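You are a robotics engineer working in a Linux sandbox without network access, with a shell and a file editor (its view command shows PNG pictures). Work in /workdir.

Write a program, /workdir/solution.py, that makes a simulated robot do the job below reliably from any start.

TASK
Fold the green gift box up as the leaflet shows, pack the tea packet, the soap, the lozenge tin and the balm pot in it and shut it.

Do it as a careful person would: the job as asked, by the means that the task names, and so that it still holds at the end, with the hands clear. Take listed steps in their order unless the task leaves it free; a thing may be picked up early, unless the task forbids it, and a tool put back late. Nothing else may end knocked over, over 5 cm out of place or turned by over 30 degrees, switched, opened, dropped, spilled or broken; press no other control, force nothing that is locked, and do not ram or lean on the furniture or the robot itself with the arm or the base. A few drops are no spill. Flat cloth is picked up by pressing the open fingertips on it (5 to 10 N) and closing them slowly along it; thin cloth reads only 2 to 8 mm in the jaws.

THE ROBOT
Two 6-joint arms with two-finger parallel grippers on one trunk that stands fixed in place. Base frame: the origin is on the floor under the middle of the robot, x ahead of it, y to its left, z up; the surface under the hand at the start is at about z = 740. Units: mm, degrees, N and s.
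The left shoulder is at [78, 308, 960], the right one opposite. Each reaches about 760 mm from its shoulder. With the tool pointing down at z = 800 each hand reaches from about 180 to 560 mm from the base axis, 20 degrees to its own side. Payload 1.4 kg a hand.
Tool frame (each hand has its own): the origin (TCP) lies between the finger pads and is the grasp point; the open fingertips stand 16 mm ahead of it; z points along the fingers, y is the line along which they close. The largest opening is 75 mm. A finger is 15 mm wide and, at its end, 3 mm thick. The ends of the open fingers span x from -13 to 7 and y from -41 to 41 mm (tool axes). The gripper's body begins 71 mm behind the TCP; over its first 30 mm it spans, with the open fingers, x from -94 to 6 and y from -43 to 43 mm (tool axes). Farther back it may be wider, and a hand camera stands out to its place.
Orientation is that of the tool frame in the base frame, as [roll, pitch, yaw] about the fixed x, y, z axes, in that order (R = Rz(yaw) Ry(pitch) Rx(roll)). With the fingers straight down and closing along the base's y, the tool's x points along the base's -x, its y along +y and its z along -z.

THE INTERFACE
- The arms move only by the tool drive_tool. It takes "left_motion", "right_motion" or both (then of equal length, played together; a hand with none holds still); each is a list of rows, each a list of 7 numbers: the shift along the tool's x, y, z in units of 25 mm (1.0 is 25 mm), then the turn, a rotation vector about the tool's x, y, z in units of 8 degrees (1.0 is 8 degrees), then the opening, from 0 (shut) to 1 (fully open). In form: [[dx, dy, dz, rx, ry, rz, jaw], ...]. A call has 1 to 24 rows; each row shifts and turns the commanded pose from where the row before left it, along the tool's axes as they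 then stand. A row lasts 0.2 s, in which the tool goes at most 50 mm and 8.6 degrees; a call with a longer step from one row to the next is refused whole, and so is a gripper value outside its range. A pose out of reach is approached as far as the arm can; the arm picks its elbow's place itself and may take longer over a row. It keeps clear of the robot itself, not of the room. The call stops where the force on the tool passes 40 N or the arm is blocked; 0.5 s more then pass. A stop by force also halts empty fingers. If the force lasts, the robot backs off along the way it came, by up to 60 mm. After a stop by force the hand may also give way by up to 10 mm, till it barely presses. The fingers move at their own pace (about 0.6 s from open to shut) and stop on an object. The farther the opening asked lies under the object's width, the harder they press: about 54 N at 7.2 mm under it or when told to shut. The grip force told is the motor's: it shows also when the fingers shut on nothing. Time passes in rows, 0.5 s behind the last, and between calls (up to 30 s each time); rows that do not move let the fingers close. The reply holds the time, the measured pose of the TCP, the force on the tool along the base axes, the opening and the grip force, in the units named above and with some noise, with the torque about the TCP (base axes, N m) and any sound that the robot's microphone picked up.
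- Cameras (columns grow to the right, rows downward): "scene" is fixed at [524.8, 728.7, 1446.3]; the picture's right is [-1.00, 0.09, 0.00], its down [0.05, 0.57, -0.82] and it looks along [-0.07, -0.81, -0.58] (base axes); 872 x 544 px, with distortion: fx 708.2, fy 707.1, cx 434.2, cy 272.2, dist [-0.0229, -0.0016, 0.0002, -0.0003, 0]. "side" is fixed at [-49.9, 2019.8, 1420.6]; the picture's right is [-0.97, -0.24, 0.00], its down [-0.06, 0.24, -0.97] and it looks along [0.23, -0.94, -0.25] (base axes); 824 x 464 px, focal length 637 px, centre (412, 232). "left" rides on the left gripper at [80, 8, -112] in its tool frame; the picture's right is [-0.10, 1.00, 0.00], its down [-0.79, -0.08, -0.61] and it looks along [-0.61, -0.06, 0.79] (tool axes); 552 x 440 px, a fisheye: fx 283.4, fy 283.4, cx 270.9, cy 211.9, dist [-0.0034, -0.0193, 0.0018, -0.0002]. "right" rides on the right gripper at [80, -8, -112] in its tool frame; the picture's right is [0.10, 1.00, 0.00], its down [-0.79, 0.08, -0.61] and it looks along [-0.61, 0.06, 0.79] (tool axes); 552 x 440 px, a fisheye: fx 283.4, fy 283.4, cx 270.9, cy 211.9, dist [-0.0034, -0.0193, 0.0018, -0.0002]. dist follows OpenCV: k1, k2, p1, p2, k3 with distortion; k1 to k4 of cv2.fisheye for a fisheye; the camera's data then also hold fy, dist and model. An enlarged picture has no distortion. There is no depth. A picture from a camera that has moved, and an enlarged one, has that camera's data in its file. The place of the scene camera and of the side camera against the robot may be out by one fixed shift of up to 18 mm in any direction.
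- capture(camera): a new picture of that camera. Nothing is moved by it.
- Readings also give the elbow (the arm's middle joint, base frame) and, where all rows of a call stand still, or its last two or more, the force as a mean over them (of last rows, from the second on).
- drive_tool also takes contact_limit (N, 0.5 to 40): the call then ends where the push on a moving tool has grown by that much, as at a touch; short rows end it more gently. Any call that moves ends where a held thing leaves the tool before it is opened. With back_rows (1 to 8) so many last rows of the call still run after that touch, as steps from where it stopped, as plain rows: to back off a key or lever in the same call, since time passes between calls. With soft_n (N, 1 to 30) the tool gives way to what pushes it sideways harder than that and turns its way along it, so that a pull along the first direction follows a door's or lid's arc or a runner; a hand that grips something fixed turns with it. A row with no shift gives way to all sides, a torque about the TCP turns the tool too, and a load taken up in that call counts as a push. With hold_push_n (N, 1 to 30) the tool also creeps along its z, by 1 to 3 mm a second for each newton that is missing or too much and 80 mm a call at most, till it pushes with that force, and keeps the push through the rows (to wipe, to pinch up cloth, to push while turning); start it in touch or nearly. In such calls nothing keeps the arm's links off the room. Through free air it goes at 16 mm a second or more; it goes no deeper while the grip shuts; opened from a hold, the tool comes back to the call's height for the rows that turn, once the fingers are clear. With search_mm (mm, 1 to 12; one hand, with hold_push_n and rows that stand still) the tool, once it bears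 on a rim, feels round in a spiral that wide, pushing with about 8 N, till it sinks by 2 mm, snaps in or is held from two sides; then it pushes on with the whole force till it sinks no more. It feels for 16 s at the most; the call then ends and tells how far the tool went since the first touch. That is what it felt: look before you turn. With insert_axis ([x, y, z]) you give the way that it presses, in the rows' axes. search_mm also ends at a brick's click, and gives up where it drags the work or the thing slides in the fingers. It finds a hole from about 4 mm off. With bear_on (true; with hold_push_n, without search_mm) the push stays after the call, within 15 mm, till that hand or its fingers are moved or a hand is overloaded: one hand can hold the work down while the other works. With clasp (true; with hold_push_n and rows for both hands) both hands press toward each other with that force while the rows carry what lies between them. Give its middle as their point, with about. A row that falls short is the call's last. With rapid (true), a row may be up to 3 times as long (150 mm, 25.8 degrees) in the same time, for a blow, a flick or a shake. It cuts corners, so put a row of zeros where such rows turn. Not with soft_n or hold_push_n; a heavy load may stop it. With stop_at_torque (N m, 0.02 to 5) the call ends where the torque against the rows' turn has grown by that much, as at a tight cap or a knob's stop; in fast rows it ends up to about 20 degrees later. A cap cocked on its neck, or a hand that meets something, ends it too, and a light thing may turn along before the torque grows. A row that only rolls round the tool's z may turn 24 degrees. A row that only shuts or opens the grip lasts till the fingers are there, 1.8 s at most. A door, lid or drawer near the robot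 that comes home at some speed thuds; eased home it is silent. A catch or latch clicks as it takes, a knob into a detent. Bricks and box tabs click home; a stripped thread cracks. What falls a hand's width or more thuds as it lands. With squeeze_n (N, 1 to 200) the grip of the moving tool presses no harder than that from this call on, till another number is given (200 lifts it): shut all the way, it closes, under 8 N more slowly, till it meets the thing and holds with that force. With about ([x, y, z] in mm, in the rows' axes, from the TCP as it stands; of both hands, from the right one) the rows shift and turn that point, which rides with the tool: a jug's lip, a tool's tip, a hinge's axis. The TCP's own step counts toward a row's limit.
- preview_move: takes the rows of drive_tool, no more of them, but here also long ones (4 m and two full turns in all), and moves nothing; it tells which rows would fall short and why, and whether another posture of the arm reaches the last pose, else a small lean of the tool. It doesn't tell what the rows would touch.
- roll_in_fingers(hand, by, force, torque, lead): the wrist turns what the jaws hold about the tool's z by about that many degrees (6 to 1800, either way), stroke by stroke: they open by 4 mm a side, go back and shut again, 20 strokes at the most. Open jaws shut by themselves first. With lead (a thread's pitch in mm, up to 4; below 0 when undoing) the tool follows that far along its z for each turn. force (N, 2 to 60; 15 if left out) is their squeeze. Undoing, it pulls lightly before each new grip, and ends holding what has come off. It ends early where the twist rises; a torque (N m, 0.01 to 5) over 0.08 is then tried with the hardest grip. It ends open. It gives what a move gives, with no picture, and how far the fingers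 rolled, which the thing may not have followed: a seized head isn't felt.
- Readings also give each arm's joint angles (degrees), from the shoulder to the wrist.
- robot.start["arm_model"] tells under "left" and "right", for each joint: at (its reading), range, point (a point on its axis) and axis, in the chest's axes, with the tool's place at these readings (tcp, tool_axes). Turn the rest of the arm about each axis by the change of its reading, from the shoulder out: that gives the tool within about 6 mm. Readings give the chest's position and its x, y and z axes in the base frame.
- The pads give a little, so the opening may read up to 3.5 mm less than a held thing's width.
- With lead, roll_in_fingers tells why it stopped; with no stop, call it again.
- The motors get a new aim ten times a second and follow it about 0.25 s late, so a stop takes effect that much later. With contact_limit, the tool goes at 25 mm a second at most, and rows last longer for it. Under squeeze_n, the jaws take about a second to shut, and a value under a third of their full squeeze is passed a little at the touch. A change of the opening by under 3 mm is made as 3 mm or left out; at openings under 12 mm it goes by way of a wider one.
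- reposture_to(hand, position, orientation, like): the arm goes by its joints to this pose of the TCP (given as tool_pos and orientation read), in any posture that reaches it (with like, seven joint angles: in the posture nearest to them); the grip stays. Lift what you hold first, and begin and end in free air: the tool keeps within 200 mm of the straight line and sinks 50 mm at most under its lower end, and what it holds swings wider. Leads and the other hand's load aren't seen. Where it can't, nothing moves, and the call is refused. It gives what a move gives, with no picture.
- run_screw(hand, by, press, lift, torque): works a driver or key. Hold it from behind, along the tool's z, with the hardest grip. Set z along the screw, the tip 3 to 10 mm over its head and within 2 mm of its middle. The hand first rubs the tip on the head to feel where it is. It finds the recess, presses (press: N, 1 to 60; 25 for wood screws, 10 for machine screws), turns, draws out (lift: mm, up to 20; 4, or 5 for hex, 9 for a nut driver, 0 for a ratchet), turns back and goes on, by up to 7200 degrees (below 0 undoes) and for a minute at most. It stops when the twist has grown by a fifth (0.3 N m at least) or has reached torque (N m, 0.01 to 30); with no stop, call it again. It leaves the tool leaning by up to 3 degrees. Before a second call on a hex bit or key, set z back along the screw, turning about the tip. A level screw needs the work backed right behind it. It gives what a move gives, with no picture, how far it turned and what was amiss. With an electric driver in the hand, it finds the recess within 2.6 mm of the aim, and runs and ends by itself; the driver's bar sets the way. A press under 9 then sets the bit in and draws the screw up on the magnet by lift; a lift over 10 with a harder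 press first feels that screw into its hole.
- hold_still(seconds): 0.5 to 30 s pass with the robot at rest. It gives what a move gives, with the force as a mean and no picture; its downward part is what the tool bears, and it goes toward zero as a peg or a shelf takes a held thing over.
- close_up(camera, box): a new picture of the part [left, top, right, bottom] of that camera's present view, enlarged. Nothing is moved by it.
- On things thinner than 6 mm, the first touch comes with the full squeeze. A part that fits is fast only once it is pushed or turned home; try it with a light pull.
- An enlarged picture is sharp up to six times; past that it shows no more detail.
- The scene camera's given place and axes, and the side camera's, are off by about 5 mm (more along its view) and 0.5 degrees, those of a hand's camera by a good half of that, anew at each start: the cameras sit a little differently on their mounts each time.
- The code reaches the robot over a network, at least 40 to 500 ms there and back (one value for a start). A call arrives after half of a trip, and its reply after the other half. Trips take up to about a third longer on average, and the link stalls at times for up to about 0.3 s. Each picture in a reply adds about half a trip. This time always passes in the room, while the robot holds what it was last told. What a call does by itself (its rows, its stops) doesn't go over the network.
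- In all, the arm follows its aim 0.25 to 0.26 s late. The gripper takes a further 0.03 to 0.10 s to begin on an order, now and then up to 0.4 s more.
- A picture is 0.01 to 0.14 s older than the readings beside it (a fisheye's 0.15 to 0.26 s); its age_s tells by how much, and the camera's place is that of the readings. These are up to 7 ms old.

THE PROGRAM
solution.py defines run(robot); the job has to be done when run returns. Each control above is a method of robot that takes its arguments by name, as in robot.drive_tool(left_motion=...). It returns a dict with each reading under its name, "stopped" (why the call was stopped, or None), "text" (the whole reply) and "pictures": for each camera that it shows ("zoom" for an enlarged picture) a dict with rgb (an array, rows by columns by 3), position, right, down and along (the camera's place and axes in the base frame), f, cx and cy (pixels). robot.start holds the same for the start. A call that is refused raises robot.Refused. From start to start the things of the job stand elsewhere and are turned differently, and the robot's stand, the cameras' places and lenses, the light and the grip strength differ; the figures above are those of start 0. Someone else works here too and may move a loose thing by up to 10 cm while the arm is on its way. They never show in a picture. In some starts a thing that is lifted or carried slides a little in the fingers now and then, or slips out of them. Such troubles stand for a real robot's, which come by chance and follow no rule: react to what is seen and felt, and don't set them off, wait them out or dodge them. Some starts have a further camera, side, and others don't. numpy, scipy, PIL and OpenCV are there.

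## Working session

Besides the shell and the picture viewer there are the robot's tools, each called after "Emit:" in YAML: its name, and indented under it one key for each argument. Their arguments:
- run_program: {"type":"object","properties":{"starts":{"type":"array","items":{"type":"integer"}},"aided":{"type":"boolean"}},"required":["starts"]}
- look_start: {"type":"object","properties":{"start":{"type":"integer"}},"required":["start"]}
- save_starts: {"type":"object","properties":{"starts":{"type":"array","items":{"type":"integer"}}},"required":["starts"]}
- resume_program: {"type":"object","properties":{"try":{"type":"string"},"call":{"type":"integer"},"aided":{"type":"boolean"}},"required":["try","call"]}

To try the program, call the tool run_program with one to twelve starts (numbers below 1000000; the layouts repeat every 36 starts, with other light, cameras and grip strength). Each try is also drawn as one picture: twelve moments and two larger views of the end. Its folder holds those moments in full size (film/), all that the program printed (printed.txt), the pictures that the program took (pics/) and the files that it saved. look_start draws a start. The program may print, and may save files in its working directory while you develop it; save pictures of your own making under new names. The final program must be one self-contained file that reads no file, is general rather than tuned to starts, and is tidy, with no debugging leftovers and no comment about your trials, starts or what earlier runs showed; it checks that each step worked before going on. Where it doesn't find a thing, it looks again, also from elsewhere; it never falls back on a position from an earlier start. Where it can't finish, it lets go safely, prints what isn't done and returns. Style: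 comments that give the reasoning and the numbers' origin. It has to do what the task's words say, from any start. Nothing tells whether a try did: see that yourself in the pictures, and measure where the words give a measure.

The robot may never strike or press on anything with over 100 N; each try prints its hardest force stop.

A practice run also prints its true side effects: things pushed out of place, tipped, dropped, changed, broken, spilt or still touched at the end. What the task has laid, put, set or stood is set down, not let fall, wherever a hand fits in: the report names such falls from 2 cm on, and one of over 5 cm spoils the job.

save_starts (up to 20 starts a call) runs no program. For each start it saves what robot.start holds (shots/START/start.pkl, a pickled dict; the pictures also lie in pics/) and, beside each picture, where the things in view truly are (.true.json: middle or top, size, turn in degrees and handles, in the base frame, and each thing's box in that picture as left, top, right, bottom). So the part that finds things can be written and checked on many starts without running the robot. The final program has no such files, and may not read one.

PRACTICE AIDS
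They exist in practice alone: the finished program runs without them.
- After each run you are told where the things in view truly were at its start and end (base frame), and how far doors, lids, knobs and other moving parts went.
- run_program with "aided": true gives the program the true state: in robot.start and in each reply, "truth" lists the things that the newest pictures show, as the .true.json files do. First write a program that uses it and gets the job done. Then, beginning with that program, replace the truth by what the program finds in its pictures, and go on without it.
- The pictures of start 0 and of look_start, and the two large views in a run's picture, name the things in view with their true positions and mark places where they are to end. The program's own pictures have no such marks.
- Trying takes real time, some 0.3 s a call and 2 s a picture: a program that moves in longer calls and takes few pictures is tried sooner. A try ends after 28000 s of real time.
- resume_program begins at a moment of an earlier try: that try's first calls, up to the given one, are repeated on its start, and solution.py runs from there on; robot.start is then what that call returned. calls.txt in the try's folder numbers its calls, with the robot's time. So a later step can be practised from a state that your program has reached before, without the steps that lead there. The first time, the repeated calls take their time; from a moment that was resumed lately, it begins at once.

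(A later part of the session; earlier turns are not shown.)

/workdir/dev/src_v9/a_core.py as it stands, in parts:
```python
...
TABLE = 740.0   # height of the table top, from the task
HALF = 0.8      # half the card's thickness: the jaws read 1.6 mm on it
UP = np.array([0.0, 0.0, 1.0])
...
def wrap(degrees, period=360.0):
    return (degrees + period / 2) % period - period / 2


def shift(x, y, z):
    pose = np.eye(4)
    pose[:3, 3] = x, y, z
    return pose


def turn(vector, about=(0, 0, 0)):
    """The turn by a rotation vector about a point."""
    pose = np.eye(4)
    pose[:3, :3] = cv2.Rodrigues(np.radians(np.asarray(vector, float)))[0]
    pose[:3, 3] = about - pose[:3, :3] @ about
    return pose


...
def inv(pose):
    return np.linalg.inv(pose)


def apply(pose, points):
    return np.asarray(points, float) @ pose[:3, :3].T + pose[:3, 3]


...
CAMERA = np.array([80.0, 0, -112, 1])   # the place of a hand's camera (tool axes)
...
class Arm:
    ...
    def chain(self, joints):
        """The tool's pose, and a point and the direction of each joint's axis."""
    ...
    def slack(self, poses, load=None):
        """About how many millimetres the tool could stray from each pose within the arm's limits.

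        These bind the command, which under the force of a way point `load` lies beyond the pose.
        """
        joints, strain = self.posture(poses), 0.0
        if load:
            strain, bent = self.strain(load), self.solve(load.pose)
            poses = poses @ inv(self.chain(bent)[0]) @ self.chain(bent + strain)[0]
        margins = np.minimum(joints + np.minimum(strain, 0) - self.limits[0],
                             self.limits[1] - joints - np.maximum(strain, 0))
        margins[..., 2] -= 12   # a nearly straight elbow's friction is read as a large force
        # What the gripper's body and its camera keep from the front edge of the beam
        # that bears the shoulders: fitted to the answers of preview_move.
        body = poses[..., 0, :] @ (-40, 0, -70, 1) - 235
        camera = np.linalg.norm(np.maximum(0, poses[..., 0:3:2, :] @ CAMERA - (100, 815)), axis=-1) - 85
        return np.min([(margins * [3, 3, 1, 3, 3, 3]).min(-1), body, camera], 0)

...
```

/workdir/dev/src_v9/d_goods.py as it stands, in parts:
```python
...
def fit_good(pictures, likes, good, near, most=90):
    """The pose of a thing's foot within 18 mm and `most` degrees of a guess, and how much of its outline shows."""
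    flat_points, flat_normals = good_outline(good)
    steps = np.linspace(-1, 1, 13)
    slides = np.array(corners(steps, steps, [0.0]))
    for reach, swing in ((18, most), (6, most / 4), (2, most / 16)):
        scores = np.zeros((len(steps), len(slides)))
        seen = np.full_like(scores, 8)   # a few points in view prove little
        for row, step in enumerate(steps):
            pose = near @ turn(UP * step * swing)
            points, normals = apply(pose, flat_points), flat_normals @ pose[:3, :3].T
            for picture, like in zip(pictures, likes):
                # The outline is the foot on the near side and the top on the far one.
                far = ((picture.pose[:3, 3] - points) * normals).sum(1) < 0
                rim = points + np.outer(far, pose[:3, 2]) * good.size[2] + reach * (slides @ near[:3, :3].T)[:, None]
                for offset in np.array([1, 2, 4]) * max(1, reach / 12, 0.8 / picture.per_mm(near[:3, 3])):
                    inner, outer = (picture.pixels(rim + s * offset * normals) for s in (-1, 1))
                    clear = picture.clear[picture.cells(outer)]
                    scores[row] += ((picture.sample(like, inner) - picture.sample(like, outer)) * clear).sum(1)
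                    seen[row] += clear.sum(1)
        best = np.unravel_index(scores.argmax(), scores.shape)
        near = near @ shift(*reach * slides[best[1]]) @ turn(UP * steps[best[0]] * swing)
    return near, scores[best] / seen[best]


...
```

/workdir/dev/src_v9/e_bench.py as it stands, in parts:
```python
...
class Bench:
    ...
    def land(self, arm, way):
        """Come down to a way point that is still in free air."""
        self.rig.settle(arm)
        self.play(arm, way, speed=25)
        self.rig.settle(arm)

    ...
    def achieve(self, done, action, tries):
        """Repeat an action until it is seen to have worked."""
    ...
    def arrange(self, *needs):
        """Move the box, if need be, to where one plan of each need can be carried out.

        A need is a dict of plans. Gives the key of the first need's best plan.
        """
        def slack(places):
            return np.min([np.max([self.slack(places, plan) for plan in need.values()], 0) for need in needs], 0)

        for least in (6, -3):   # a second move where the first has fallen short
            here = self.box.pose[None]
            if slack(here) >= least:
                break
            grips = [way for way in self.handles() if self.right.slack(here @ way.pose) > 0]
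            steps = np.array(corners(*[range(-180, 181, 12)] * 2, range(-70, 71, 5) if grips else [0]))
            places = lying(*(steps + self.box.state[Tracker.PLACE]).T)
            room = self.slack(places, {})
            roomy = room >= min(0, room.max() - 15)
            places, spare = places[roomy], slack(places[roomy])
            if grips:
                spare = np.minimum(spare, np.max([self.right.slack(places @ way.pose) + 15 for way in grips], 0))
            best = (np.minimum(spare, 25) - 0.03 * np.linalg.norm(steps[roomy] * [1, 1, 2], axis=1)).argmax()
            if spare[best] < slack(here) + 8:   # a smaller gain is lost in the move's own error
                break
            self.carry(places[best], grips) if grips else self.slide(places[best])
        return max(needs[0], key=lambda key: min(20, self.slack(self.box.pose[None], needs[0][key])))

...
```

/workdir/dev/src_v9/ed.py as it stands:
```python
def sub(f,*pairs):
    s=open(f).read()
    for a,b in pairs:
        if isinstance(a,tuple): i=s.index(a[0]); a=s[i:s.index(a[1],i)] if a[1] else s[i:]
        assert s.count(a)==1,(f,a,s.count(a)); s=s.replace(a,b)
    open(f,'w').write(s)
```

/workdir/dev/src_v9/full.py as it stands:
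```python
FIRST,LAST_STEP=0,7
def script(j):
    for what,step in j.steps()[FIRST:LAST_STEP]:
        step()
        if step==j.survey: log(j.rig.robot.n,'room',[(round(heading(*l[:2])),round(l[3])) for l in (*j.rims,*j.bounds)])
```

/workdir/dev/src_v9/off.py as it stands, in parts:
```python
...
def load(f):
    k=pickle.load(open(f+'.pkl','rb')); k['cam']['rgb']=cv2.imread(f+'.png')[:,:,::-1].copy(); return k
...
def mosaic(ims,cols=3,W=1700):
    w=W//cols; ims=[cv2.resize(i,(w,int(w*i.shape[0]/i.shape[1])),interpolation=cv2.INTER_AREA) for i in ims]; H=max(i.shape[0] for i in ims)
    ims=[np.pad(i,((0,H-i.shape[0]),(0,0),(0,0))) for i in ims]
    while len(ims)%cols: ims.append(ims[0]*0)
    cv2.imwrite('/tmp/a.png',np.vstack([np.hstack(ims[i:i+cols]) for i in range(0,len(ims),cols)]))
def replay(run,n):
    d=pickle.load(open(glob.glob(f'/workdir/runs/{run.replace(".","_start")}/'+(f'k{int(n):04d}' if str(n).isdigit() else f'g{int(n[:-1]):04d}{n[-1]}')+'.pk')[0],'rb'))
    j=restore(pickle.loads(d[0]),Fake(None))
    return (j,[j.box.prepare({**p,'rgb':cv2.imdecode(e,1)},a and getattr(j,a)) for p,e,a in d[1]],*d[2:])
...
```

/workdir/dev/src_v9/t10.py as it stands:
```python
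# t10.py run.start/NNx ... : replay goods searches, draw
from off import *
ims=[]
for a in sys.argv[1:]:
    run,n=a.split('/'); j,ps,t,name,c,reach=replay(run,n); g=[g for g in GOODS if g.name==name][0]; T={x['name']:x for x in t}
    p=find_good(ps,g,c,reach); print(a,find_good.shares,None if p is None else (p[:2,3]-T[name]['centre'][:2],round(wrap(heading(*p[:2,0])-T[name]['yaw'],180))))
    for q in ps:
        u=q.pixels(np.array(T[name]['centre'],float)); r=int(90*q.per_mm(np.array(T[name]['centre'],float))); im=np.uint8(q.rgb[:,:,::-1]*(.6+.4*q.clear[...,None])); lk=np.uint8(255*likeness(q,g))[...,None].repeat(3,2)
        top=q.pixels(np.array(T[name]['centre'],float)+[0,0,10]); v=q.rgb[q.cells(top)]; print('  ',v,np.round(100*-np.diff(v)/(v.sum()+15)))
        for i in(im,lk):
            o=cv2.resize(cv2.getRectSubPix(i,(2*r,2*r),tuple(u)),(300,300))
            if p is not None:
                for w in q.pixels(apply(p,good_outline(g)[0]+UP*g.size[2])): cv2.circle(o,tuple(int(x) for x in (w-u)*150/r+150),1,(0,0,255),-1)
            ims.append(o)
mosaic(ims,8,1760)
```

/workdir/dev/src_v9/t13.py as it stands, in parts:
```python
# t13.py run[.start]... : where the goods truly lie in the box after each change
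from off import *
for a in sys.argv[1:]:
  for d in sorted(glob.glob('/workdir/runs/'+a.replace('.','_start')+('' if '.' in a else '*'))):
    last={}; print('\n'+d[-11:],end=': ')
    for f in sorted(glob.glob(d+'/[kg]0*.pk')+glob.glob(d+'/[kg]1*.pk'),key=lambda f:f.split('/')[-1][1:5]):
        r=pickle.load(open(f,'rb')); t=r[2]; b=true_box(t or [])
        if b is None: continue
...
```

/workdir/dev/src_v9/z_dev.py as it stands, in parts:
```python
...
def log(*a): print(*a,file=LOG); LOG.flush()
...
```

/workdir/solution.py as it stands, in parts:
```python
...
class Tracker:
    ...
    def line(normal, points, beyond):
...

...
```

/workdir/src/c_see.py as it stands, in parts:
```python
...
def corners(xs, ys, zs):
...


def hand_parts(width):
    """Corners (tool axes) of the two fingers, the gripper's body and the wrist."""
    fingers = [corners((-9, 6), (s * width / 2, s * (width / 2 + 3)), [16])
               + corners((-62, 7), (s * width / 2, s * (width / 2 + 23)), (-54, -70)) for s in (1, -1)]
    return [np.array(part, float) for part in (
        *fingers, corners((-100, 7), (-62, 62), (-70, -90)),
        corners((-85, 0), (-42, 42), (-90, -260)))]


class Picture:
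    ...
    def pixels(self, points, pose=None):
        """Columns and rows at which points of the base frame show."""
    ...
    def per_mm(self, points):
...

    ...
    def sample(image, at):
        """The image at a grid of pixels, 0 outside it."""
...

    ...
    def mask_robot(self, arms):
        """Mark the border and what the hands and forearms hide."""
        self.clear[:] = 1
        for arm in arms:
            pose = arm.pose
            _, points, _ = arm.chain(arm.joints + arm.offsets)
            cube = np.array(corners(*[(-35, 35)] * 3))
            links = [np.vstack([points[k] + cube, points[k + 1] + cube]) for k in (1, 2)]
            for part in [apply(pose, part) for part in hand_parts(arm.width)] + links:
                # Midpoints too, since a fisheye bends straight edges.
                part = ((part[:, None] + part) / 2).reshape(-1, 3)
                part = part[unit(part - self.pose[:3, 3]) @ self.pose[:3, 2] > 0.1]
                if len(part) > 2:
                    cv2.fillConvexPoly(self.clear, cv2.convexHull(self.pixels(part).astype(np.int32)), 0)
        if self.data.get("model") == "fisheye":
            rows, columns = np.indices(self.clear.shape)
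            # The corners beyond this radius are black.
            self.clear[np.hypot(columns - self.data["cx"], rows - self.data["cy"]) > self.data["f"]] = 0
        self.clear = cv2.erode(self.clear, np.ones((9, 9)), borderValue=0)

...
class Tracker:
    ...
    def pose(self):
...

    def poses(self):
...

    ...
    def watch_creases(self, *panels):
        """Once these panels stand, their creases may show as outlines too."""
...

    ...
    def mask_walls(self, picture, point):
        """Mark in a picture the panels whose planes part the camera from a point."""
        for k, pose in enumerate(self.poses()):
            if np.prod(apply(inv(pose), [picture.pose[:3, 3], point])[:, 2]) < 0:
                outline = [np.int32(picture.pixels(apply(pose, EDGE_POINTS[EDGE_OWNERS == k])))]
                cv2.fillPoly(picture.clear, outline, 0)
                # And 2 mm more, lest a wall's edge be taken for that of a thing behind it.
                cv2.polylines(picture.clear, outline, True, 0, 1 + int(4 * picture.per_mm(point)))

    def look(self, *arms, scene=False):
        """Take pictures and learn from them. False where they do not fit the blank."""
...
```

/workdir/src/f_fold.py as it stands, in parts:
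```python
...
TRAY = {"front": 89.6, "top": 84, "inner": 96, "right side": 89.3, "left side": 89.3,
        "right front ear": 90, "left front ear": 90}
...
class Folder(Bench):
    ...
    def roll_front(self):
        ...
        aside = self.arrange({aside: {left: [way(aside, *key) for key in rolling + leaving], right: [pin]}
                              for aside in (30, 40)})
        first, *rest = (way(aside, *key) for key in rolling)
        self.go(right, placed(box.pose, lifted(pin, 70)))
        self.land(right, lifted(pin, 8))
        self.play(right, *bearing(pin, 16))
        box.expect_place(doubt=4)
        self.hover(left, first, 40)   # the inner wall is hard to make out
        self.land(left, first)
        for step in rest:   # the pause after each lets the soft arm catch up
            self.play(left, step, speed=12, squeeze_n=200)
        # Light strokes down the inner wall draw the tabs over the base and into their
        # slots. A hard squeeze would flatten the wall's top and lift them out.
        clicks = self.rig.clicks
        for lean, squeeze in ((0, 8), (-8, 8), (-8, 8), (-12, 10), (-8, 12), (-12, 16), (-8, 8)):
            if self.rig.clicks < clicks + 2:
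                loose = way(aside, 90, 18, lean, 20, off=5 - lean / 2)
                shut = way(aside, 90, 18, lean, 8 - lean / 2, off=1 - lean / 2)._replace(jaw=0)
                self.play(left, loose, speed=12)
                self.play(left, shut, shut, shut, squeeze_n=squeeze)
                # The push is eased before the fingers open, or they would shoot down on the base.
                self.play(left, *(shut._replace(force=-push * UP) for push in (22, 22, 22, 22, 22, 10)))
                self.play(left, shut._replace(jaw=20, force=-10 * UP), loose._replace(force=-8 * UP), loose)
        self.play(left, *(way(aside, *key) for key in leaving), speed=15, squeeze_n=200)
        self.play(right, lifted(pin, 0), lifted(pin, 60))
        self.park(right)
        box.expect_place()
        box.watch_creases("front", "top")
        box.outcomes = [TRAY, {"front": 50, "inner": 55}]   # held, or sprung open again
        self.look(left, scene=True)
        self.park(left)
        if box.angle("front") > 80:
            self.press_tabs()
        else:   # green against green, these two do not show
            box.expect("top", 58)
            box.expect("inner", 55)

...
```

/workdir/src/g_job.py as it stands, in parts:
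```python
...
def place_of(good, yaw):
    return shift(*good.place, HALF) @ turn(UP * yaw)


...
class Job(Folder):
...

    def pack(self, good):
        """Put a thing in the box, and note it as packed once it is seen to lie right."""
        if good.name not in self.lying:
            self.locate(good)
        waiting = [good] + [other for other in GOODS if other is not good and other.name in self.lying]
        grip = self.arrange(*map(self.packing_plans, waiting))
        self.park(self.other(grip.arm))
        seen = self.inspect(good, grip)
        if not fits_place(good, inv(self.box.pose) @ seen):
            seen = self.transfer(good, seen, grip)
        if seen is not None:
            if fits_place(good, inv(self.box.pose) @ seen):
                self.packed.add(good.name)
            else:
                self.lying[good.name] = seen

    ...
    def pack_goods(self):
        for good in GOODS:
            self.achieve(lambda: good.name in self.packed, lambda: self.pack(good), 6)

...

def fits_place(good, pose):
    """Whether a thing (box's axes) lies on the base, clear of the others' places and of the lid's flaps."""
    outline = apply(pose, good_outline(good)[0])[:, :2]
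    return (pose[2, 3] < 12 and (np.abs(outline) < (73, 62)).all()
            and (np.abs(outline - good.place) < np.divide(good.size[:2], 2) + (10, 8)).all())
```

View /tmp/a.png

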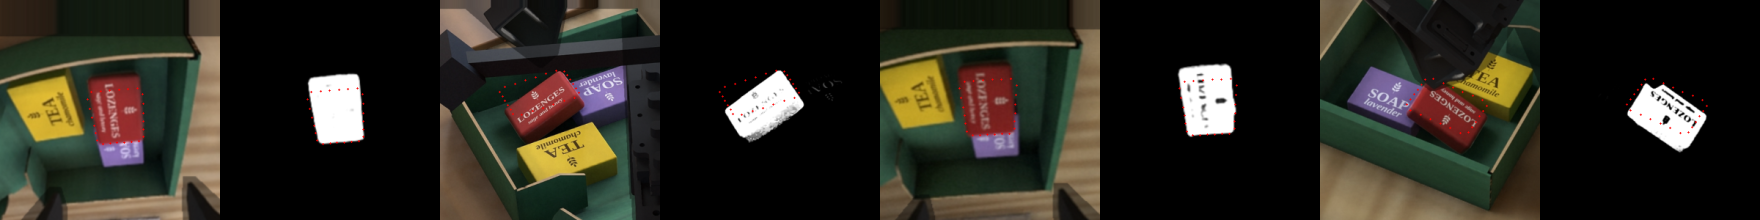

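```bash
cd /workdir/src; cp ../dev/src_v9/g_job.py .; python3 t23.py | cut -c1-1200; python3 t13.py 076 | sed -E 's/[0-9]+ [lrs] [a-z]+ +[-0-9,]+ [-0-9°]* ?z1[0-9][0-9]; //g; s/[0-9]+ ([lrs]) ([a-z])[a-z]+ +/\1\2 /g' | cut -c1-200;  python3 t10.py 076.91/592l | cut -c1-200
```

```text
076_start56: 
076_start68: 
076_start72: rt 0,0 0° ; rs 7,0 0° ; ll 3,-2 0° ; rb 7,0  ; 
076_start76: rt 2,0 0° ; rs 4,2 0° ; ll 1,0 0° ; rb 4,0  ; 
076_start79: lt 0,0 0° ; ls -18,-2 3° z97; ls -13,0 2° ; rs 3,-1 0° ; ll 3,-1 0° ; lb 5,-1  ; 
076_start80: rt 3,0 0° ; ls 0,0 0° ; ll 1,-1 0° ; lb 3,-1  ; lt 9,-11 -5° ; ls 2,-3 1° ; ll 6,-2 -1° ; lb 0,-16  ; lt 12,-8 -4° ; ls 6,-1 4° ; ll 11,6 0° ; lt 22,-14 -3° ; ls 8,-5 8° ; ll 17,0 -3° ; l
076_start81: rt -1,0 0° ; rs 2,1 0° ; ll 4,0 0° ; rb 5,0  ; 
076_start82: rt 5,0 0° ; rs 0,0 0° ; rl 6,2 0° ; rb 5,1  ; 
076_start83: rt 2,1 0° ; rs 2,0 0° ; ll 3,0 0° z99; ll 2,0 0° ; rb 3,2  z99; rb 1,0  ; 
076_start84: rt 1,-1 0° ; rs 2,0 0° ; ll 3,0 -1° z99; ll 2,0 0° ; rb 1,0  ; 
076_start85: rt 3,1 0° ; rs 0,0 0° ; ll 2,0 0° ; rb 5,0  ; 
076_start91: rt 1,0 0° ; rs 3,-1 0° ; ll 9,0 0° ; rl 14,-3 0° ; rl -2,0 0° ; rl 12,0 0° ; rl 19,-3 1° ; rl -3,0 0° ; 
076.91/592l [0.25, 0.37, 0.42] (array([10.6, -1.4]), 0)
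   [255. 215. 202.] [6. 2.]
   [255. 181. 175.] [12.  1.]multiprocessing.pool.RemoteTraceback: 
"""
Traceback (most recent call last):
  File "/workdir/src/t23.py", line 12, in one
    p=find_good(ps,g,c,reach)
  File "/workdir/src/d_goods.py", line 91, in find_good
    likes = [likeness(picture, good) for picture in pictures]
             ~~~~~~~~^^^^^^^^^^^^^^^
  File "/workdir/src/d_goods.py", line 20, in likeness
    rgb = cv2.GaussianBlur(picture.rgb, (0, 0), 0.7)
                           ^^^^^^^^^^^
AttributeError: 'NoneType' object has no attribute 'rgb'
"""

The above exception was the direct cause of the following exception:

Traceback (most recent call last):
  File "/workdir/src/t23.py", line 16, in <module>
    R=[r for r in Pool(6).map(one,sorted(glob.glob('/workdir/runs/07[356]_*/g*.pk'))) if r]
                  ~~~~~~~~~~~^^^^^^^^^^^^^^^^^^^^^^^^^^^^^^^^^^^^^^^^^^^^^^^^^^^^^^^^
AttributeError: 'NoneType' object has no attribute 'rgb'
```

View /tmp/a.png

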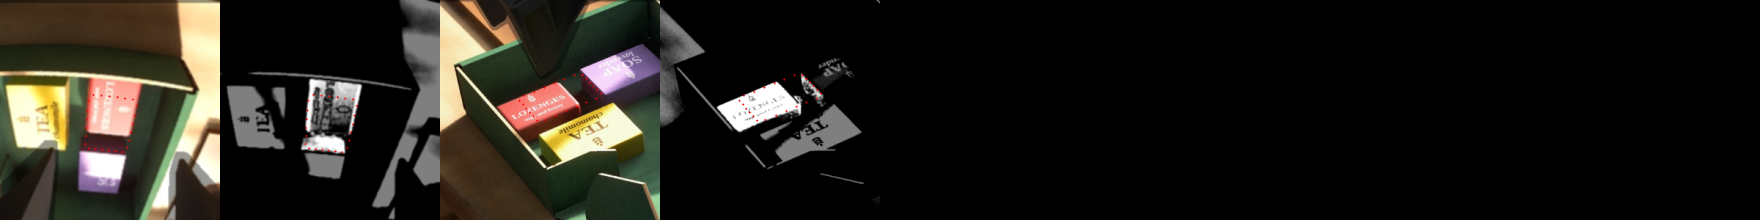

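```bash
cd /workdir/src; python3 - <<'E'
from ed import sub
sub('c_see.py',("1 + int(4 * picture.per_mm(point)))\n","1 + int(4 * picture.per_mm(point)))\n        return picture\n"))
sub('d_goods.py',("        best = np.unravel_index(scores.argmax(), scores.shape)\n        near = near @","        # Outline that is in view but has no edge counts for less than outline that is hidden.\n        best = np.unravel_index((scores - 0.2 * seen).argmax(), scores.shape)\n        near = near @"))
sub('g_job.py',
("    return shift(*good.place, HALF) @ turn(UP * yaw)","    \"\"\"Where to aim a thing, which comes to lie about 2.5 mm nearer to the robot.\"\"\"\n    return shift(*good.place, HALF) @ shift(-2.5, 0, 0) @ turn(UP * yaw)"),
("def pack(self, good):","def pack(self, good, leeway):"),
("if not fits_place(good, inv(self.box.pose) @ seen):","if not fits_place(good, inv(self.box.pose) @ seen, leeway):"),
("if fits_place(good, inv(self.box.pose) @ seen):","if fits_place(good, inv(self.box.pose) @ seen, leeway):"),
("            self.achieve(lambda: good.name in self.packed, lambda: self.pack(good), 6)","""            leeways = iter(range(7))   # the margins of safety are given up before the job is
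            self.achieve(lambda: good.name in self.packed, lambda: self.pack(good, next(leeways)), 7)"""),
("def fits_place(good, pose):","def fits_place(good, pose, leeway):"),
("(np.abs(outline) < (73, 62)).all()","(np.abs(outline) - leeway < (73, 62)).all()"),
("(np.abs(outline - good.place) <","(np.abs(outline - good.place) - leeway <"))
sub('f_fold.py',
("""        self.land(left, first)
        for step in rest: ""","""        self.land(left, first)
        clicks = self.rig.clicks
        box.watch_creases("front", "top")
        box.outcomes = [TRAY, {"front": 50, "inner": 55}]   # it will hold, or spring open again
        for step in rest: """),
("        clicks = self.rig.clicks\n        for lean, squeeze","        for lean, squeeze"),
("""        box.watch_creases("front", "top")
        box.outcomes = [TRAY, {"front": 50, "inner": 55}]   # held, or sprung open again
""",""))
E
python3 t23.py | cut -c1-1200; cat t20.py | cut -c1-200; python3 t20.py 076 | cut -c1-900
```

```text
140 mean [-0.8  0.2  1.2] sd [2.2 1.1 3.6]
073.69/0688l 3,-0,20; 073.69/0692l 4,2,20; 073.71/0527l 3,-1,20; 073.71/0531l 3,0,20; 076.91/0635l -7,-0,0; 076.91/0638l -8,1,0
# regression of the goods finder
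exec(open('off.py').read())
import multiprocessing as mp
cv2.setNumThreads(1); K=os.environ.get('K','tslb')
exec(os.environ.get('X',''))
def one(f):
    run=f.split('/')[-2]; n=f.split('/')[-1][1:-3]
    j,ps,t,name,c,reach=replay(run,n); T={x['name']:x for x in t or []}
    if name not in T or np.hypot(*(T[name]['centre'][:2]-c[:2]))>reach+5 or T[name].get('tilt',0)>10: return
    g=[g for g in GOODS if g.name==name][0]; fits=[]
    global fit_good; fg=fit_good
    def rec(*a): r=fg(*a); fits.append(r); return r
    fit_good=rec; p=find_good(ps,g,c,reach); fit_good=fg; x=T[name]
    off=lambda p:np.hypot(*(p[:2,3]-x['centre'][:2])); b=true_box(t); sh=j.box.state[:2]-b[:2] if b is not None else 0
    return (run.replace('_start','.')+'/'+n.lstrip('0'),reach,max([s for q,s in fits if off(q)<25],default=0),max([s for q,s in fits if off(q)>50],default=0),
      None if p is None else (np.hypot(*(p[:2,3]-x['centre'][:2]-sh)),abs(wrap(heading(*p[:2,0])-x['yaw'],180))*(g.size[0]>50),abs(p[2,3]+10-x['centre'][2])))
R=[r for r in mp.Pool(2).map(one,sorted(glob.glob('/workdir/runs/'+(sys.argv[1:]+['0[6-9]'])[0]+'*/g0*[%s].pk'%K)),4) if r]
for r in R:
    if r[4] is None or r[4][0]>18 or r[4][1]>10 or r[2]<.3 or r[3]>r[2]-.08: print(r[0],r[1],'%.2f/%.2f'%r[2:4],r[4] and np.int32(r[4]),end='; ')
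print()
for k in K:
    S=[r for r in R if r[0][-1]==k]; E=np.array([r[4] for r in S if r[4]])
    print(k,len(S),'true',np.percentile([100*r[2] for r in S],[2,10,50]),'false',np.percentile([100*r[3] for r in S if r[1]>100],[50,90,100]),'err',E.clip(0,25).mean(0),'level',(E[:,2]>5).sum(),(E[:,2
076.72/476t 30 0.38/0.00 [14 89  0]; 076.82/21s 380 0.41/0.35 [3 0 0]; 076.91/21b 380 0.25/0.21 None; 
t 34 true [35.7 38.3 64.2] false [21.3 26.7 28.8] err [2.7 1.2 0.3] level 0 0
s 34 true [39.6 47.2 74.6] false [35.2 38.2 42.9] err [3.  1.  0.6] level 1 0
l 42 true [35.6 41.1 54.9] false [13.1 23.5 42.9] err [4.5 0.8 0.6] level 1 0
b 31 true [31.2 48.8 67.4] false [16.8 20.9 22.3] err [3.1 0.  1.5] level 3 0
```

```bash
cd /workdir/src; ./lg 076.68 | cut -c1-2500; ./lg 076.56 | cut -c1-1500
```

```text
== 076_start68; 8 NOTE right hand row 10 (row 10: the arm would meet the robot's body; short by 7.0 mm and 5.0 degrees) J 44 -7 137 39 82 -5; 19 room [(-49, -121), (41, 460), (122, 515), (-139, 362)]; 19 rs p12 p29 p67 f86; 66 ls p20 p44 p74; 114 look rs 396/486 314 -177 109 ERR ls:12 lfe:5; 104 ls f85; >301,-124,107; 114 fold_ear rfe; >283,-64,176; 140 fold_ear lfe; >321,-18,211; 171 fold_ear rbe rbe:96; 202 fold_ear lbe lbe:92; >305,-136,137; 216 inn p7 p18; 262 NOTE right hand row 9 (row 9: the arm would meet the robot's body; short by 10.0 mm and 1.0 degrees) J 34 28 137 -21 96 74; 251 pinch inn !! a hand fell short of its way; 264 NOTE right hand row 1 (row 1: the arm would meet the robot's body; short by 4.0 mm and 0.0 degrees) J 33 28 137 -22 96 75; 265 NOTE right hand row 1 (row 1: the arm would meet the robot's body; short by 4.0 mm and 1.0 degrees) J 33 28 137 -22 96 75; 267 NOTE right hand row 12 (row 12: joint 4 at its end ; short by 12.0 mm and 1.0 degrees) J -17 14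 87 87 111 11; >315,-162,128; 270 inn p32 p47 p53; 324 crease_top top:53 inn:55; >367,-152,122; 367 fro p16(rs:78)(ls:78) p26 p55; >344,-89,156; 456 NOTE heard: click, click; 462 look ls 598/650 357 -94 158 ERR top:-27 inn:35; >294,-121,148; 487 look rs 379/452 298 -117 148 ERR top:-24 inn:34 lfe:-6; 463 press_tabs TAB -68.9 -0.20; 413 roll_front TAB -68.9 -0.20; >428,-95,133; 487 lw p27 p64 f96; >454,-170,62; >411,-218,33; 530 rw p14 p33 p74 f96; >263,-277,329; 612 tuc p6 p29 p52; >156,-351,3; 672 NOTE right hand row 5 (row 5: the arm would meet the robot's body; short by 6.0 mm and 4.0 degrees) J -39 4 134 57 90 69; 658 crease_back !! a hand fell short of its way; 677 NOTE right hand row 5 (row 5: the arm would meet the robot's body; short by 24.0 mm and 2.0 degrees) J -22 -26 135 71 89 -7; 678 NOTE right hand row 1 (row 1: the arm would meet the robot's body; short by 8.0 mm and 8.0 degrees) J -22 -26 135 71 89 -7; 677 crease_back !! a hand fell short of its way; 683 NOTE right hand row 5 (row 5: the arm would meet the robot's body; short by 16.0 mm and 1.0 degrees) J -22 -27 135 72 89 -7; 684 NOTE right hand row 1 (row 1: the arm would meet the robot's body; short by 7.0 mm and 8.0 degrees) J -22 -27 135 72 89 -7; 683 crease_back !! a hand fell short of its way; 689 NOTE right hand row 5 (row 5: the arm would meet the robot's body; short by 21.0 mm and 2.0 degrees) J -22 -26 135 71 89 -7; TROUBLE it did not come right in 3 tries; end 689 1022.6 real 1810

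== 076_start56; 8 NOTE right hand row 12 (row 12: the arm would meet the robot's body; short by 7.0 mm and 7.0 degrees) J 9 -17 144 42 86 -13; 19 room [(0, -112), (90, 803), (177, 466), (-90, 36)]; 19 ls p21 p37; >290,-168,184; 43 ls p72 f87; >351,-163,170; 77 rs p25 p68; >340,-164,169; 111 rs f88; >335,-189,173; 131 fold_ear rfe rfe:88; >268,-309,184; 158 fold_ear lfe lfe:92; >353,-272,169; 201 NOTE right hand row 1 (row 1: the arm would meet the robot's body; short by 11.0 mm and 0.0 degrees) J -32 -6 150 33 90 80; 185 fold_ear rbe !! a hand fell short of its way; 212 NOTE right hand row 1 (row 1: the arm would meet the robot's body; short by 11.0 mm and 0.0 degrees) J -32 -6 150 33 90 81; 208 fold_ear rbe !! a hand fell short of its way; 223 NOTE right hand row 1 (row 1: the arm would meet the robot's body; short by 11.0 mm and 0.0 degrees) J -32 -6 150 33 90 81; 219 fold_ear rbe !! a hand fell short of its way; 235 NOTE right hand row 1 (row 1: the arm would meet the robot's body; short by 8.0 mm and 0.0 degrees) J -32 -5 150 32 90 80; 230 fold_ear rbe !! a hand fell short of its way; 246 NOTE right hand row 1 (row 1: the arm would meet the robot's body; short by 11.0 mm and 0.0 degrees) J -32 -6 150 33 90 80; 241 fold_ear rbe !! a hand fell short of its way; TROUBLE it did not come right in 5 tries; end 252 408.6 real 696
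```

```bash
cd /workdir/src; cat > t22.py <<'E'
from off import *
j,*_=replay('076.72','476t')
seen=set()
for f in sorted(glob.glob('/workdir/runs/0[5-9]*/log.txt')):
    for l in open(f):
        m=re.search(r"(left|right) hand row.*robot's body; short by ([\d.]+).* J (.*)",l)
        if m:
            a=getattr(j,m[1]); q=np.array(m[3].split(),float); key=(m[1],*np.round(q/12))
            if key in seen or len(q)!=6: continue
            seen.add(key); p,pts,_=a.chain(q)
            body=p[0]@(-40,0,-70,1)-235; cam=np.linalg.norm(np.maximum(0,p[0:3:2]@CAMERA-(100,815)))-85
            print(f[14:25],m[1][0],np.int32(q),'tcp',np.int32(p[:3,3]),'cam',np.int32(p[:3]@CAMERA),'wr',np.int32(pts[3]),'b %d c %d'%(body,cam))
print(j.right.points[:2],j.right.limits)
E
python3 t22.py | cut -c1-200; cat t21.py | cut -c1-260
```

```text
069_start54 l [ 65  54  66  32 111  57] tcp [ 323 -204  819] cam [ 197 -178  869] wr [ 261 -131 1044] b 86 c 27
069_start54 l [ 66  57  62  34 115  58] tcp [ 326 -208  812] cam [ 198 -188  858] wr [ 257 -142 1037] b 85 c 22
073_start56 r [ 10 -17 144  42  86 -12] tcp [ 235 -266  868] cam [ 142 -307  962] wr [ 231 -269 1112] b 24 c 68
073_start56 r [ -4 -20 153  44  88  72] tcp [ 211 -262  845] cam [ 186 -188  958] wr [ 209 -310 1084] b -17 c 82
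073_start56 r [ 10 -17 150  44  89  65] tcp [ 207 -230  849] cam [ 155 -168  960] wr [ 220 -271 1089] b -8 c 70
073_start56 r [ 10 -17 150  43  89  69] tcp [ 213 -228  849] cam [ 165 -163  960] wr [ 220 -271 1089] b -5 c 74
073_start68 r [ 44  -7 137  39  82  -5] tcp [ 202 -135  867] cam [ 146 -220  960] wr [ 213 -151 1110] b -9 c 67
073_start68 r [ 47  34 115   8 102  81] tcp [350  23 770] cam [244  56 851] wr [295 -47 999] b 116 c 64
073_start68 r [ 48  34 115   6 101  81] tcp [348  36 774] cam [240  64 854] wr [290 -43 999] b 114 c 60
073_start68 r [ 47  32 116  17 104  81] tcp [329  -7 768] cam [229  37 851] wr [ 292  -50 1007] b 100 c 49
073_start68 r [ 42  29 133 -13 107  91] tcp [367 -31 766] cam [263  21 838] wr [ 268 -112  976] b 114 c 80
073_start68 r [ 43  25 131   4 107  93] tcp [336 -50 769] cam [244  11 849] wr [ 269 -104  999] b 92 c 63
073_start68 r [ 44  28 138 -19 111  98] tcp [360 -35 767] cam [258  23 837] wr [ 248 -118  969] b 99 c 75
073_start68 r [ 48  26 128  11 111 105] tcp [323 -37 770] cam [239  37 849] wr [ 258  -79 1003] b 76 c 59
073_start68 r [ 55  -8 136  51  88   0] tcp [ 154 -154  876] cam [ 111 -223  987] wr [ 182 -125 1117] b -55 c 87
073_start68 r [ 53  -6 135  51  88  -2] tcp [ 162 -156  874] cam [ 120 -224  986] wr [ 192 -123 1115] b -47 c 87
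073_start68 r [ 40 -10 136  54  88  -4] tcp [ 183 -192  884] cam [ 128 -251  995] wr [ 219 -166 1124] b -20 c 98
075_start56 r [-43  26 128   8  63  -1] tcp [ 347 -466  778] cam [ 234 -431  847] wr [ 277 -502 1003] b 105 c 53
075_start56 r [-41  25 128   9  69  -2] tcp [ 343 -469  776] cam [ 234 -431  849] wr [ 283 -494 1008] b 106 c 53
075_start68 r [ 32  28 137 -23  94  72] tcp [386 -60 772] cam [270 -34 840] wr [ 284 -159  971] b 139 c 87
075_start68 r [ 32  29 138 -24  93  72] tcp [378 -61 763] cam [263 -37 835] wr [ 281 -161  965] b 133 c 79
076_start56 r [-32  -6 150  33  90  80] tcp [ 243 -363  819] cam [ 268 -286  930] wr [ 216 -397 1059] b -9 c 119
076_start68 r [-39   4 134  57  90  69] tcp [ 217 -374  853] cam [ 265 -317  969] wr [ 251 -455 1081] b -16 c 141
076_start68 r [-22 -26 135  71  89  -7] tcp [ 162 -344  933] cam [  84 -325 1045] wr [ 204 -358 1174] b -34 c 145
[[  60.  -300.   919.1]
 [  79.8 -297.3  960. ]] [[-148.  -88.   24.  -88.    2. -118.]
 [ 173.  118.  175.   81.  178.  118.]]
# plan-only walk through all steps on the saved starts
exec(open('off.py').read())
class Stop(Exception): pass
_arr=Bench.arrange
def arrange(self,*needs):
    t=time.time(); self.moved=''; k=_arr(self,*needs); s=self.slack(self.box.pose[None],needs[0][k])[0]
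    raise Stop(f'{s:.0f}{self.moved}'+(f'{k[0].name[0]}{k[1]}.{k[2]}' if isinstance(k,tuple) else ''))
Bench.arrange=arrange
def mv(self,goal,*a): self.box.expect_place(goal); self.moved+='>(%d,%d,%d)'%tuple(self.box.state[:3]%[1e9,-1e9,360])
Bench.slide=Bench.carry=mv
for n in('park','view','look'): setattr(Bench,n,lambda *a,**k:None)
exec(os.environ.get('X',''))
for i in sys.argv[1:]:
    d='/workdir/runs/'+i.replace('.','_start'); f=min(glob.glob(d+'/ck_*.pk'),key=lambda f:int(f.split('_')[-1][:-3])); j=restore(pickle.load(open(f,'rb')),Fake(None)); j.board=None; out=[]; t0=time.time()
    exec(os.environ.get('Y',''))
    def do(tag,f,*a,**ang):
        try: f(*a)
        except Stop as e: out.append(f'{tag}:{e}')
        for k,v in ang.items(): j.box.expect(k.replace('_',' '),v)
    for s in[p.split()[0] for p in j.pair('side')]: do(s[0]+'s',j.pinch,s+' side',135,**{s+'_side':60}); do('f',j.flatten,s+' side',24,1,**{s+'_side':84})
    for e in('right front','left front','right back','left back'): do('ear',j.fold_ear,e+' ear',1,90,**{e+' ear':88})
    do('inn',j.pinch,'inner',100,inner=45,top=10); do('top',j.crease_top,top=50); do('fro',j.pinch,'front',90,front=45); do('roll',j.roll_front,**TRAY); do('tab',j.press_tabs)
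    for s in[p.split()[0] for p in j.pair('wing')]: do(s[0]+'w',j.pinch,s+' wing',135,**{s+'_wing':60}); do('f',j.flatten,s+' wing',4,1,**{s+'_wing':98})
    do('tuc',j.pinch,'tuck',110,tuck=55); do('tip',j.crease_back,back=32)
    for g in GOODS: do(g.name[0],j.pack,g); del j.lying[g.name]
    do('shut',j.shut_lid)
    print(i,[(round(heading(*l[:2])),round(l[3])) for l in (*j.rims,*j.bounds)],*[o for o in out if '>' in o or int(re.search(r':(-?\d+)',o)[1])<6 or o[1]==':' and o[0]!='f'],f'{time.time()-t0:.0f}s',flush=True)
```

```bash
cd /workdir/src; sed -i 's/do(g.name\[0\],j.pack,g)/do(g.name[0],j.pack,g,0)/' t21.py; python3 - <<'E'
from ed import sub
sub('a_core.py',("        body = poses[..., 0, :] @ (-40, 0, -70, 1) - 235\n","""        x, y = np.moveaxis(poses[..., :2, :] @ (-40, 0, -70, 1), -1, 0)
        body = np.hypot(np.maximum(0, x - 100), np.maximum(0, np.abs(y) - 440)) - 135
"""))
E
python3 t21.py 076.56 076.68 | cut -c1-1200; python3 - <<'E'
from off import *
ims=[]
for r in('076.56','076.68'):
    st=pickle.load(open(sorted(glob.glob('/workdir/runs/'+r.replace('.','_start')+'/k*.pk'))[0],'rb')); n=int(sorted(glob.glob('/workdir/runs/'+r.replace('.','_start')+'/k*.pk'))[0][-7:-3])
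    j,ps,t=replay(r,n); p=ps[0]
    x,y=np.meshgrid(np.arange(-100,900,2.),np.arange(400,-900,-2.)); im=np.uint8(p.sample(p.rgb,p.pixels(np.stack([x,y,x*0+TABLE],-1))))[:,:,::-1].copy()
    for v in range(0,900,200): cv2.line(im,((v+100)//2,0),((v+100)//2,650),(255,255,0),1); cv2.putText(im,str(v),((v+100)//2,12),0,.45,(0,255,255))
    for v in range(-800,400,200): cv2.line(im,(0,(400-v)//2),(500,(400-v)//2),(255,255,0),1); cv2.putText(im,str(v),(0,(400-v)//2),0,.45,(0,255,255))
    ims.append(im)
mosaic(ims,2,1000)
E
```

```text
076.56 [(0, -112), (90, 803), (177, 466), (-90, 36)] rs:-4>(338,-212,166) f:5 ear:9>(338,-200,171) ear:28>(278,-284,181) ear:6>(326,-404,171) roll:15>(326,-224,161) lw:19>(326,-332,166) rw:-16>(362,-296,176) f:5>(362,-212,176) tip:15>(350,-272,176) t:15r8.1 s:15r22.1 l:13r22.1 b:15r15.1 shut:18>(350,-200,176) 3s
076.68 [(-49, -121), (41, 460), (122, 515), (-139, 362)] ear:25>(328,-138,130) ear:6>(268,-66,175) ear:11>(316,-18,215) inn:17>(316,-138,145) fro:25>(352,-114,130) roll:14>(340,-78,160) tab:26>(280,-90,165) lw:19>(316,-18,215) tip:15>(352,-18,220) t:20l15.1 s:20l22.1 l:20l30.0 b:20r30.1 shut:26>(340,-54,195) 2s
```

View /tmp/a.png

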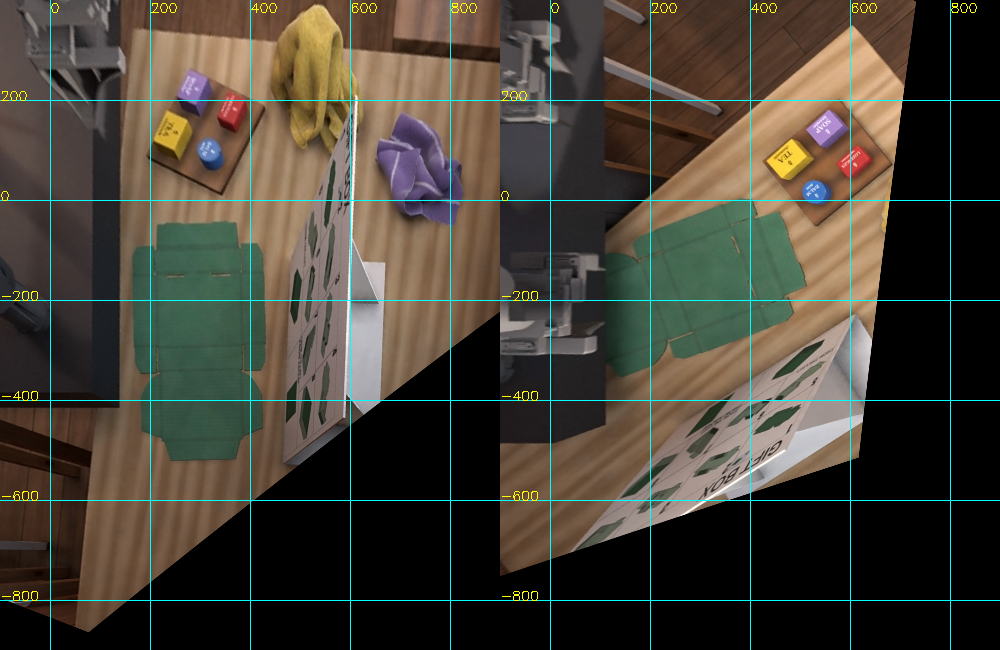

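```bash
cd /workdir/src; python3 - <<'E'
from ed import sub
sub('e_bench.py',("""            steps = np.array(corners(*[range(-180, 181, 12)] * 2, range(-70, 71, 5) if grips else [0]))
""","""            # The later steps all need the lid to point more or less to the robot's right.
            turns = [step for step in range(-100, 101, 5)
                     if step == 0 or (grips and abs(wrap(self.box.state[2] + step - 175)) < 65)]
            steps = np.array(corners(*[range(-180, 181, 12)] * 2, turns))
"""))
E
python3 t21.py 076.68 076.72 076.80 076.91 | cut -c1-700; python3 t10.py 076.72/476t | cut -c1-200; ./mk full.py
```

```text
076.68 [(-49, -121), (41, 460), (122, 515), (-139, 362)] ear:25>(328,-138,130) ear:19>(292,-30,220) ear:14>(328,-18,210) inn:26>(316,-138,140) fro:25>(352,-114,130) roll:14>(340,-78,160) tab:26>(280,-90,165) lw:19>(316,-18,215) tip:15>(352,-18,220) t:20l15.1 s:20l22.1 l:20l30.0 b:20r30.1 shut:26>(340,-54,195) 2s
076.72 [(-5, -284), (85, 821), (161, 740), (-95, -5)] roll:25>(393,-214,180) t:32>(381,-190,165)r15.1 s:33r30.1 l:27l30.1 b:31r30.1 shut:25>(381,-154,180) 3s
076.80 [(6, -320), (96, 891), (180, 739), (-84, -47)] rs:4 ls:22>(459,-274,202) ear:21>(459,-214,167) roll:27>(447,-166,187) rw:19>(603,-118,137) tip:27>(555,-154,167) t:0>(411,-94,177)r22.1 s:0l22.1 l:0l15.1 b:-11l30.1 shut:23>(435,-106,187) 4s
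076.91 [(-15, -285), (75, 741), (176, 644), (-105, 57)] ear:26>(400,-285,156) ear:29>(400,-297,171) roll:26>(364,-189,171) rw:24>(400,-189,186) t:27>(400,-165,171)r15.1 s:27r30.1 l:25l30.1 b:27r22.1 shut:21>(376,-177,181) 3s
076.72/476t [0.38, 0.28, 0.34] (array([-14. ,  -3.3]), 90)
   [254. 254. 170.] [-0. 12.]
   [245. 250. 171.] [-1. 12.]
```

View /tmp/a.png

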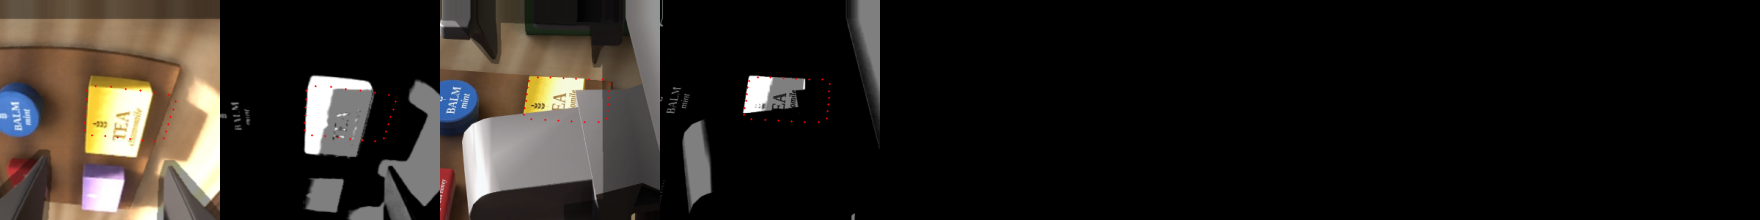

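```bash
cd /workdir/src; python3 - <<'E'
from off import *
ims=[]
for r,n in(('076.72','476t'),('076.80','772l'),('076.91','565l')):
    j,ps,t,name,c,reach=replay(r,n); q=ps[1]; im=np.uint8(q.rgb[:,:,::-1]).copy(); cv2.drawContours(im,cv2.findContours(q.clear,cv2.RETR_LIST,cv2.CHAIN_APPROX_SIMPLE)[0],-1,(0,0,255),3); ims.append(im)
for r,n in(('076.80',861),('076.80',829),('076.80',542)):
    j,ps,t=replay(r,n); q=ps[1]; im=np.uint8(q.rgb[:,:,::-1]).copy(); cv2.drawContours(im,cv2.findContours(q.clear,cv2.RETR_LIST,cv2.CHAIN_APPROX_SIMPLE)[0],-1,(0,0,255),3); ims.append(im)
mosaic(ims,3,1300)
E
```

```text
(no output)
```

View /tmp/a.png

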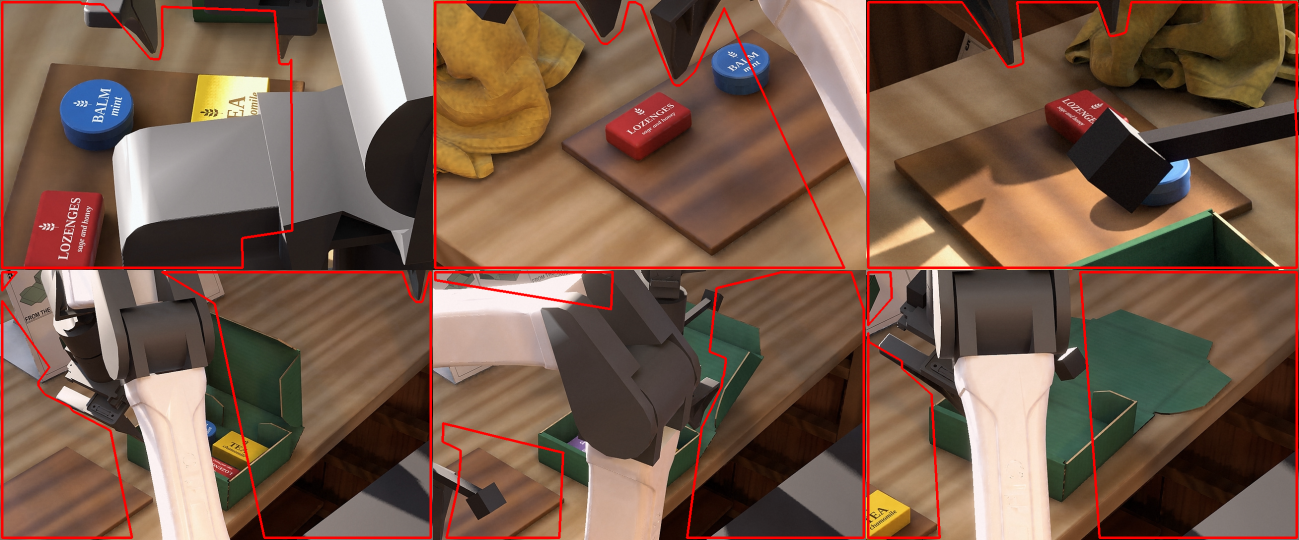

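```bash
cd /workdir/src; python3 - <<'E'
from ed import sub
sub('c_see.py',('''the two fingers, the gripper's body and the wrist."""''','''the two fingers, the gripper's body, the wrist and the camera."""'''),
("        corners((-85, 0), (-42, 42), (-90, -260)))]","        corners((-85, 0), (-42, 42), (-90, -260)), corners((0, 100), (-20, 20), (-100, -140)))]"),
("""            cube = np.array(corners(*[(-35, 35)] * 3))
            links = [np.vstack([points[k] + cube, points[k + 1] + cube]) for k in (1, 2)]
            for part in [apply(pose, part) for part in hand_parts(arm.width)] + links:
""","""            cube = np.array(corners(*[(-35, 35)] * 3))
            links = [np.vstack([points[k] + cube, points[k + 1] + cube]) for k in (1, 2, 3)]
            parts = hand_parts(arm.width)[:-1 if arm is self.arm else None]
            for part in [apply(pose, part) for part in parts] + links:
"""))
E
grep -n hand_parts *.py | cut -c1-100; cat > t22.py <<'E'
from off import *
ims=[]
for r,n in(('076.72','476t'),('076.80',829),('076.91','565l')):
    j,ps,*_=replay(r,n); q=ps[1]; im=np.uint8(q.rgb[:,:,::-1]).copy(); cv2.drawContours(im,cv2.findContours(q.clear,cv2.RETR_LIST,cv2.CHAIN_APPROX_SIMPLE)[0],-1,(0,0,255),3); ims.append(im)
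    for a in j.rig.arms:
        for k,p in enumerate(q.pixels(a.chain(a.joints+a.offsets)[1])): cv2.putText(im,a.name[0]+str(k),tuple(np.int32(p).tolist()),0,1.2,(255,0,0),3)
    print(j.left.joints,q.pose[:3,3])
mosaic(ims,3,1300)
E
python3 t22.py
```

```text
c_see.py:18:def hand_parts(width):
c_see.py:88:            parts = hand_parts(arm.width)[:-1 if arm is self.arm else None]
[-15.5   5.5 104.8  68.6  86.6   2.5] [ 359.8  685.7 1508.4]
[-15.1  -1.7 110.6  66.9  88.9  -4.2] [-339.2  806.3 1650.9]
[ 19.7  68.1  32.4  75.6  61.1 -83.6] [ -69.2 -773.6 1369.8]
```

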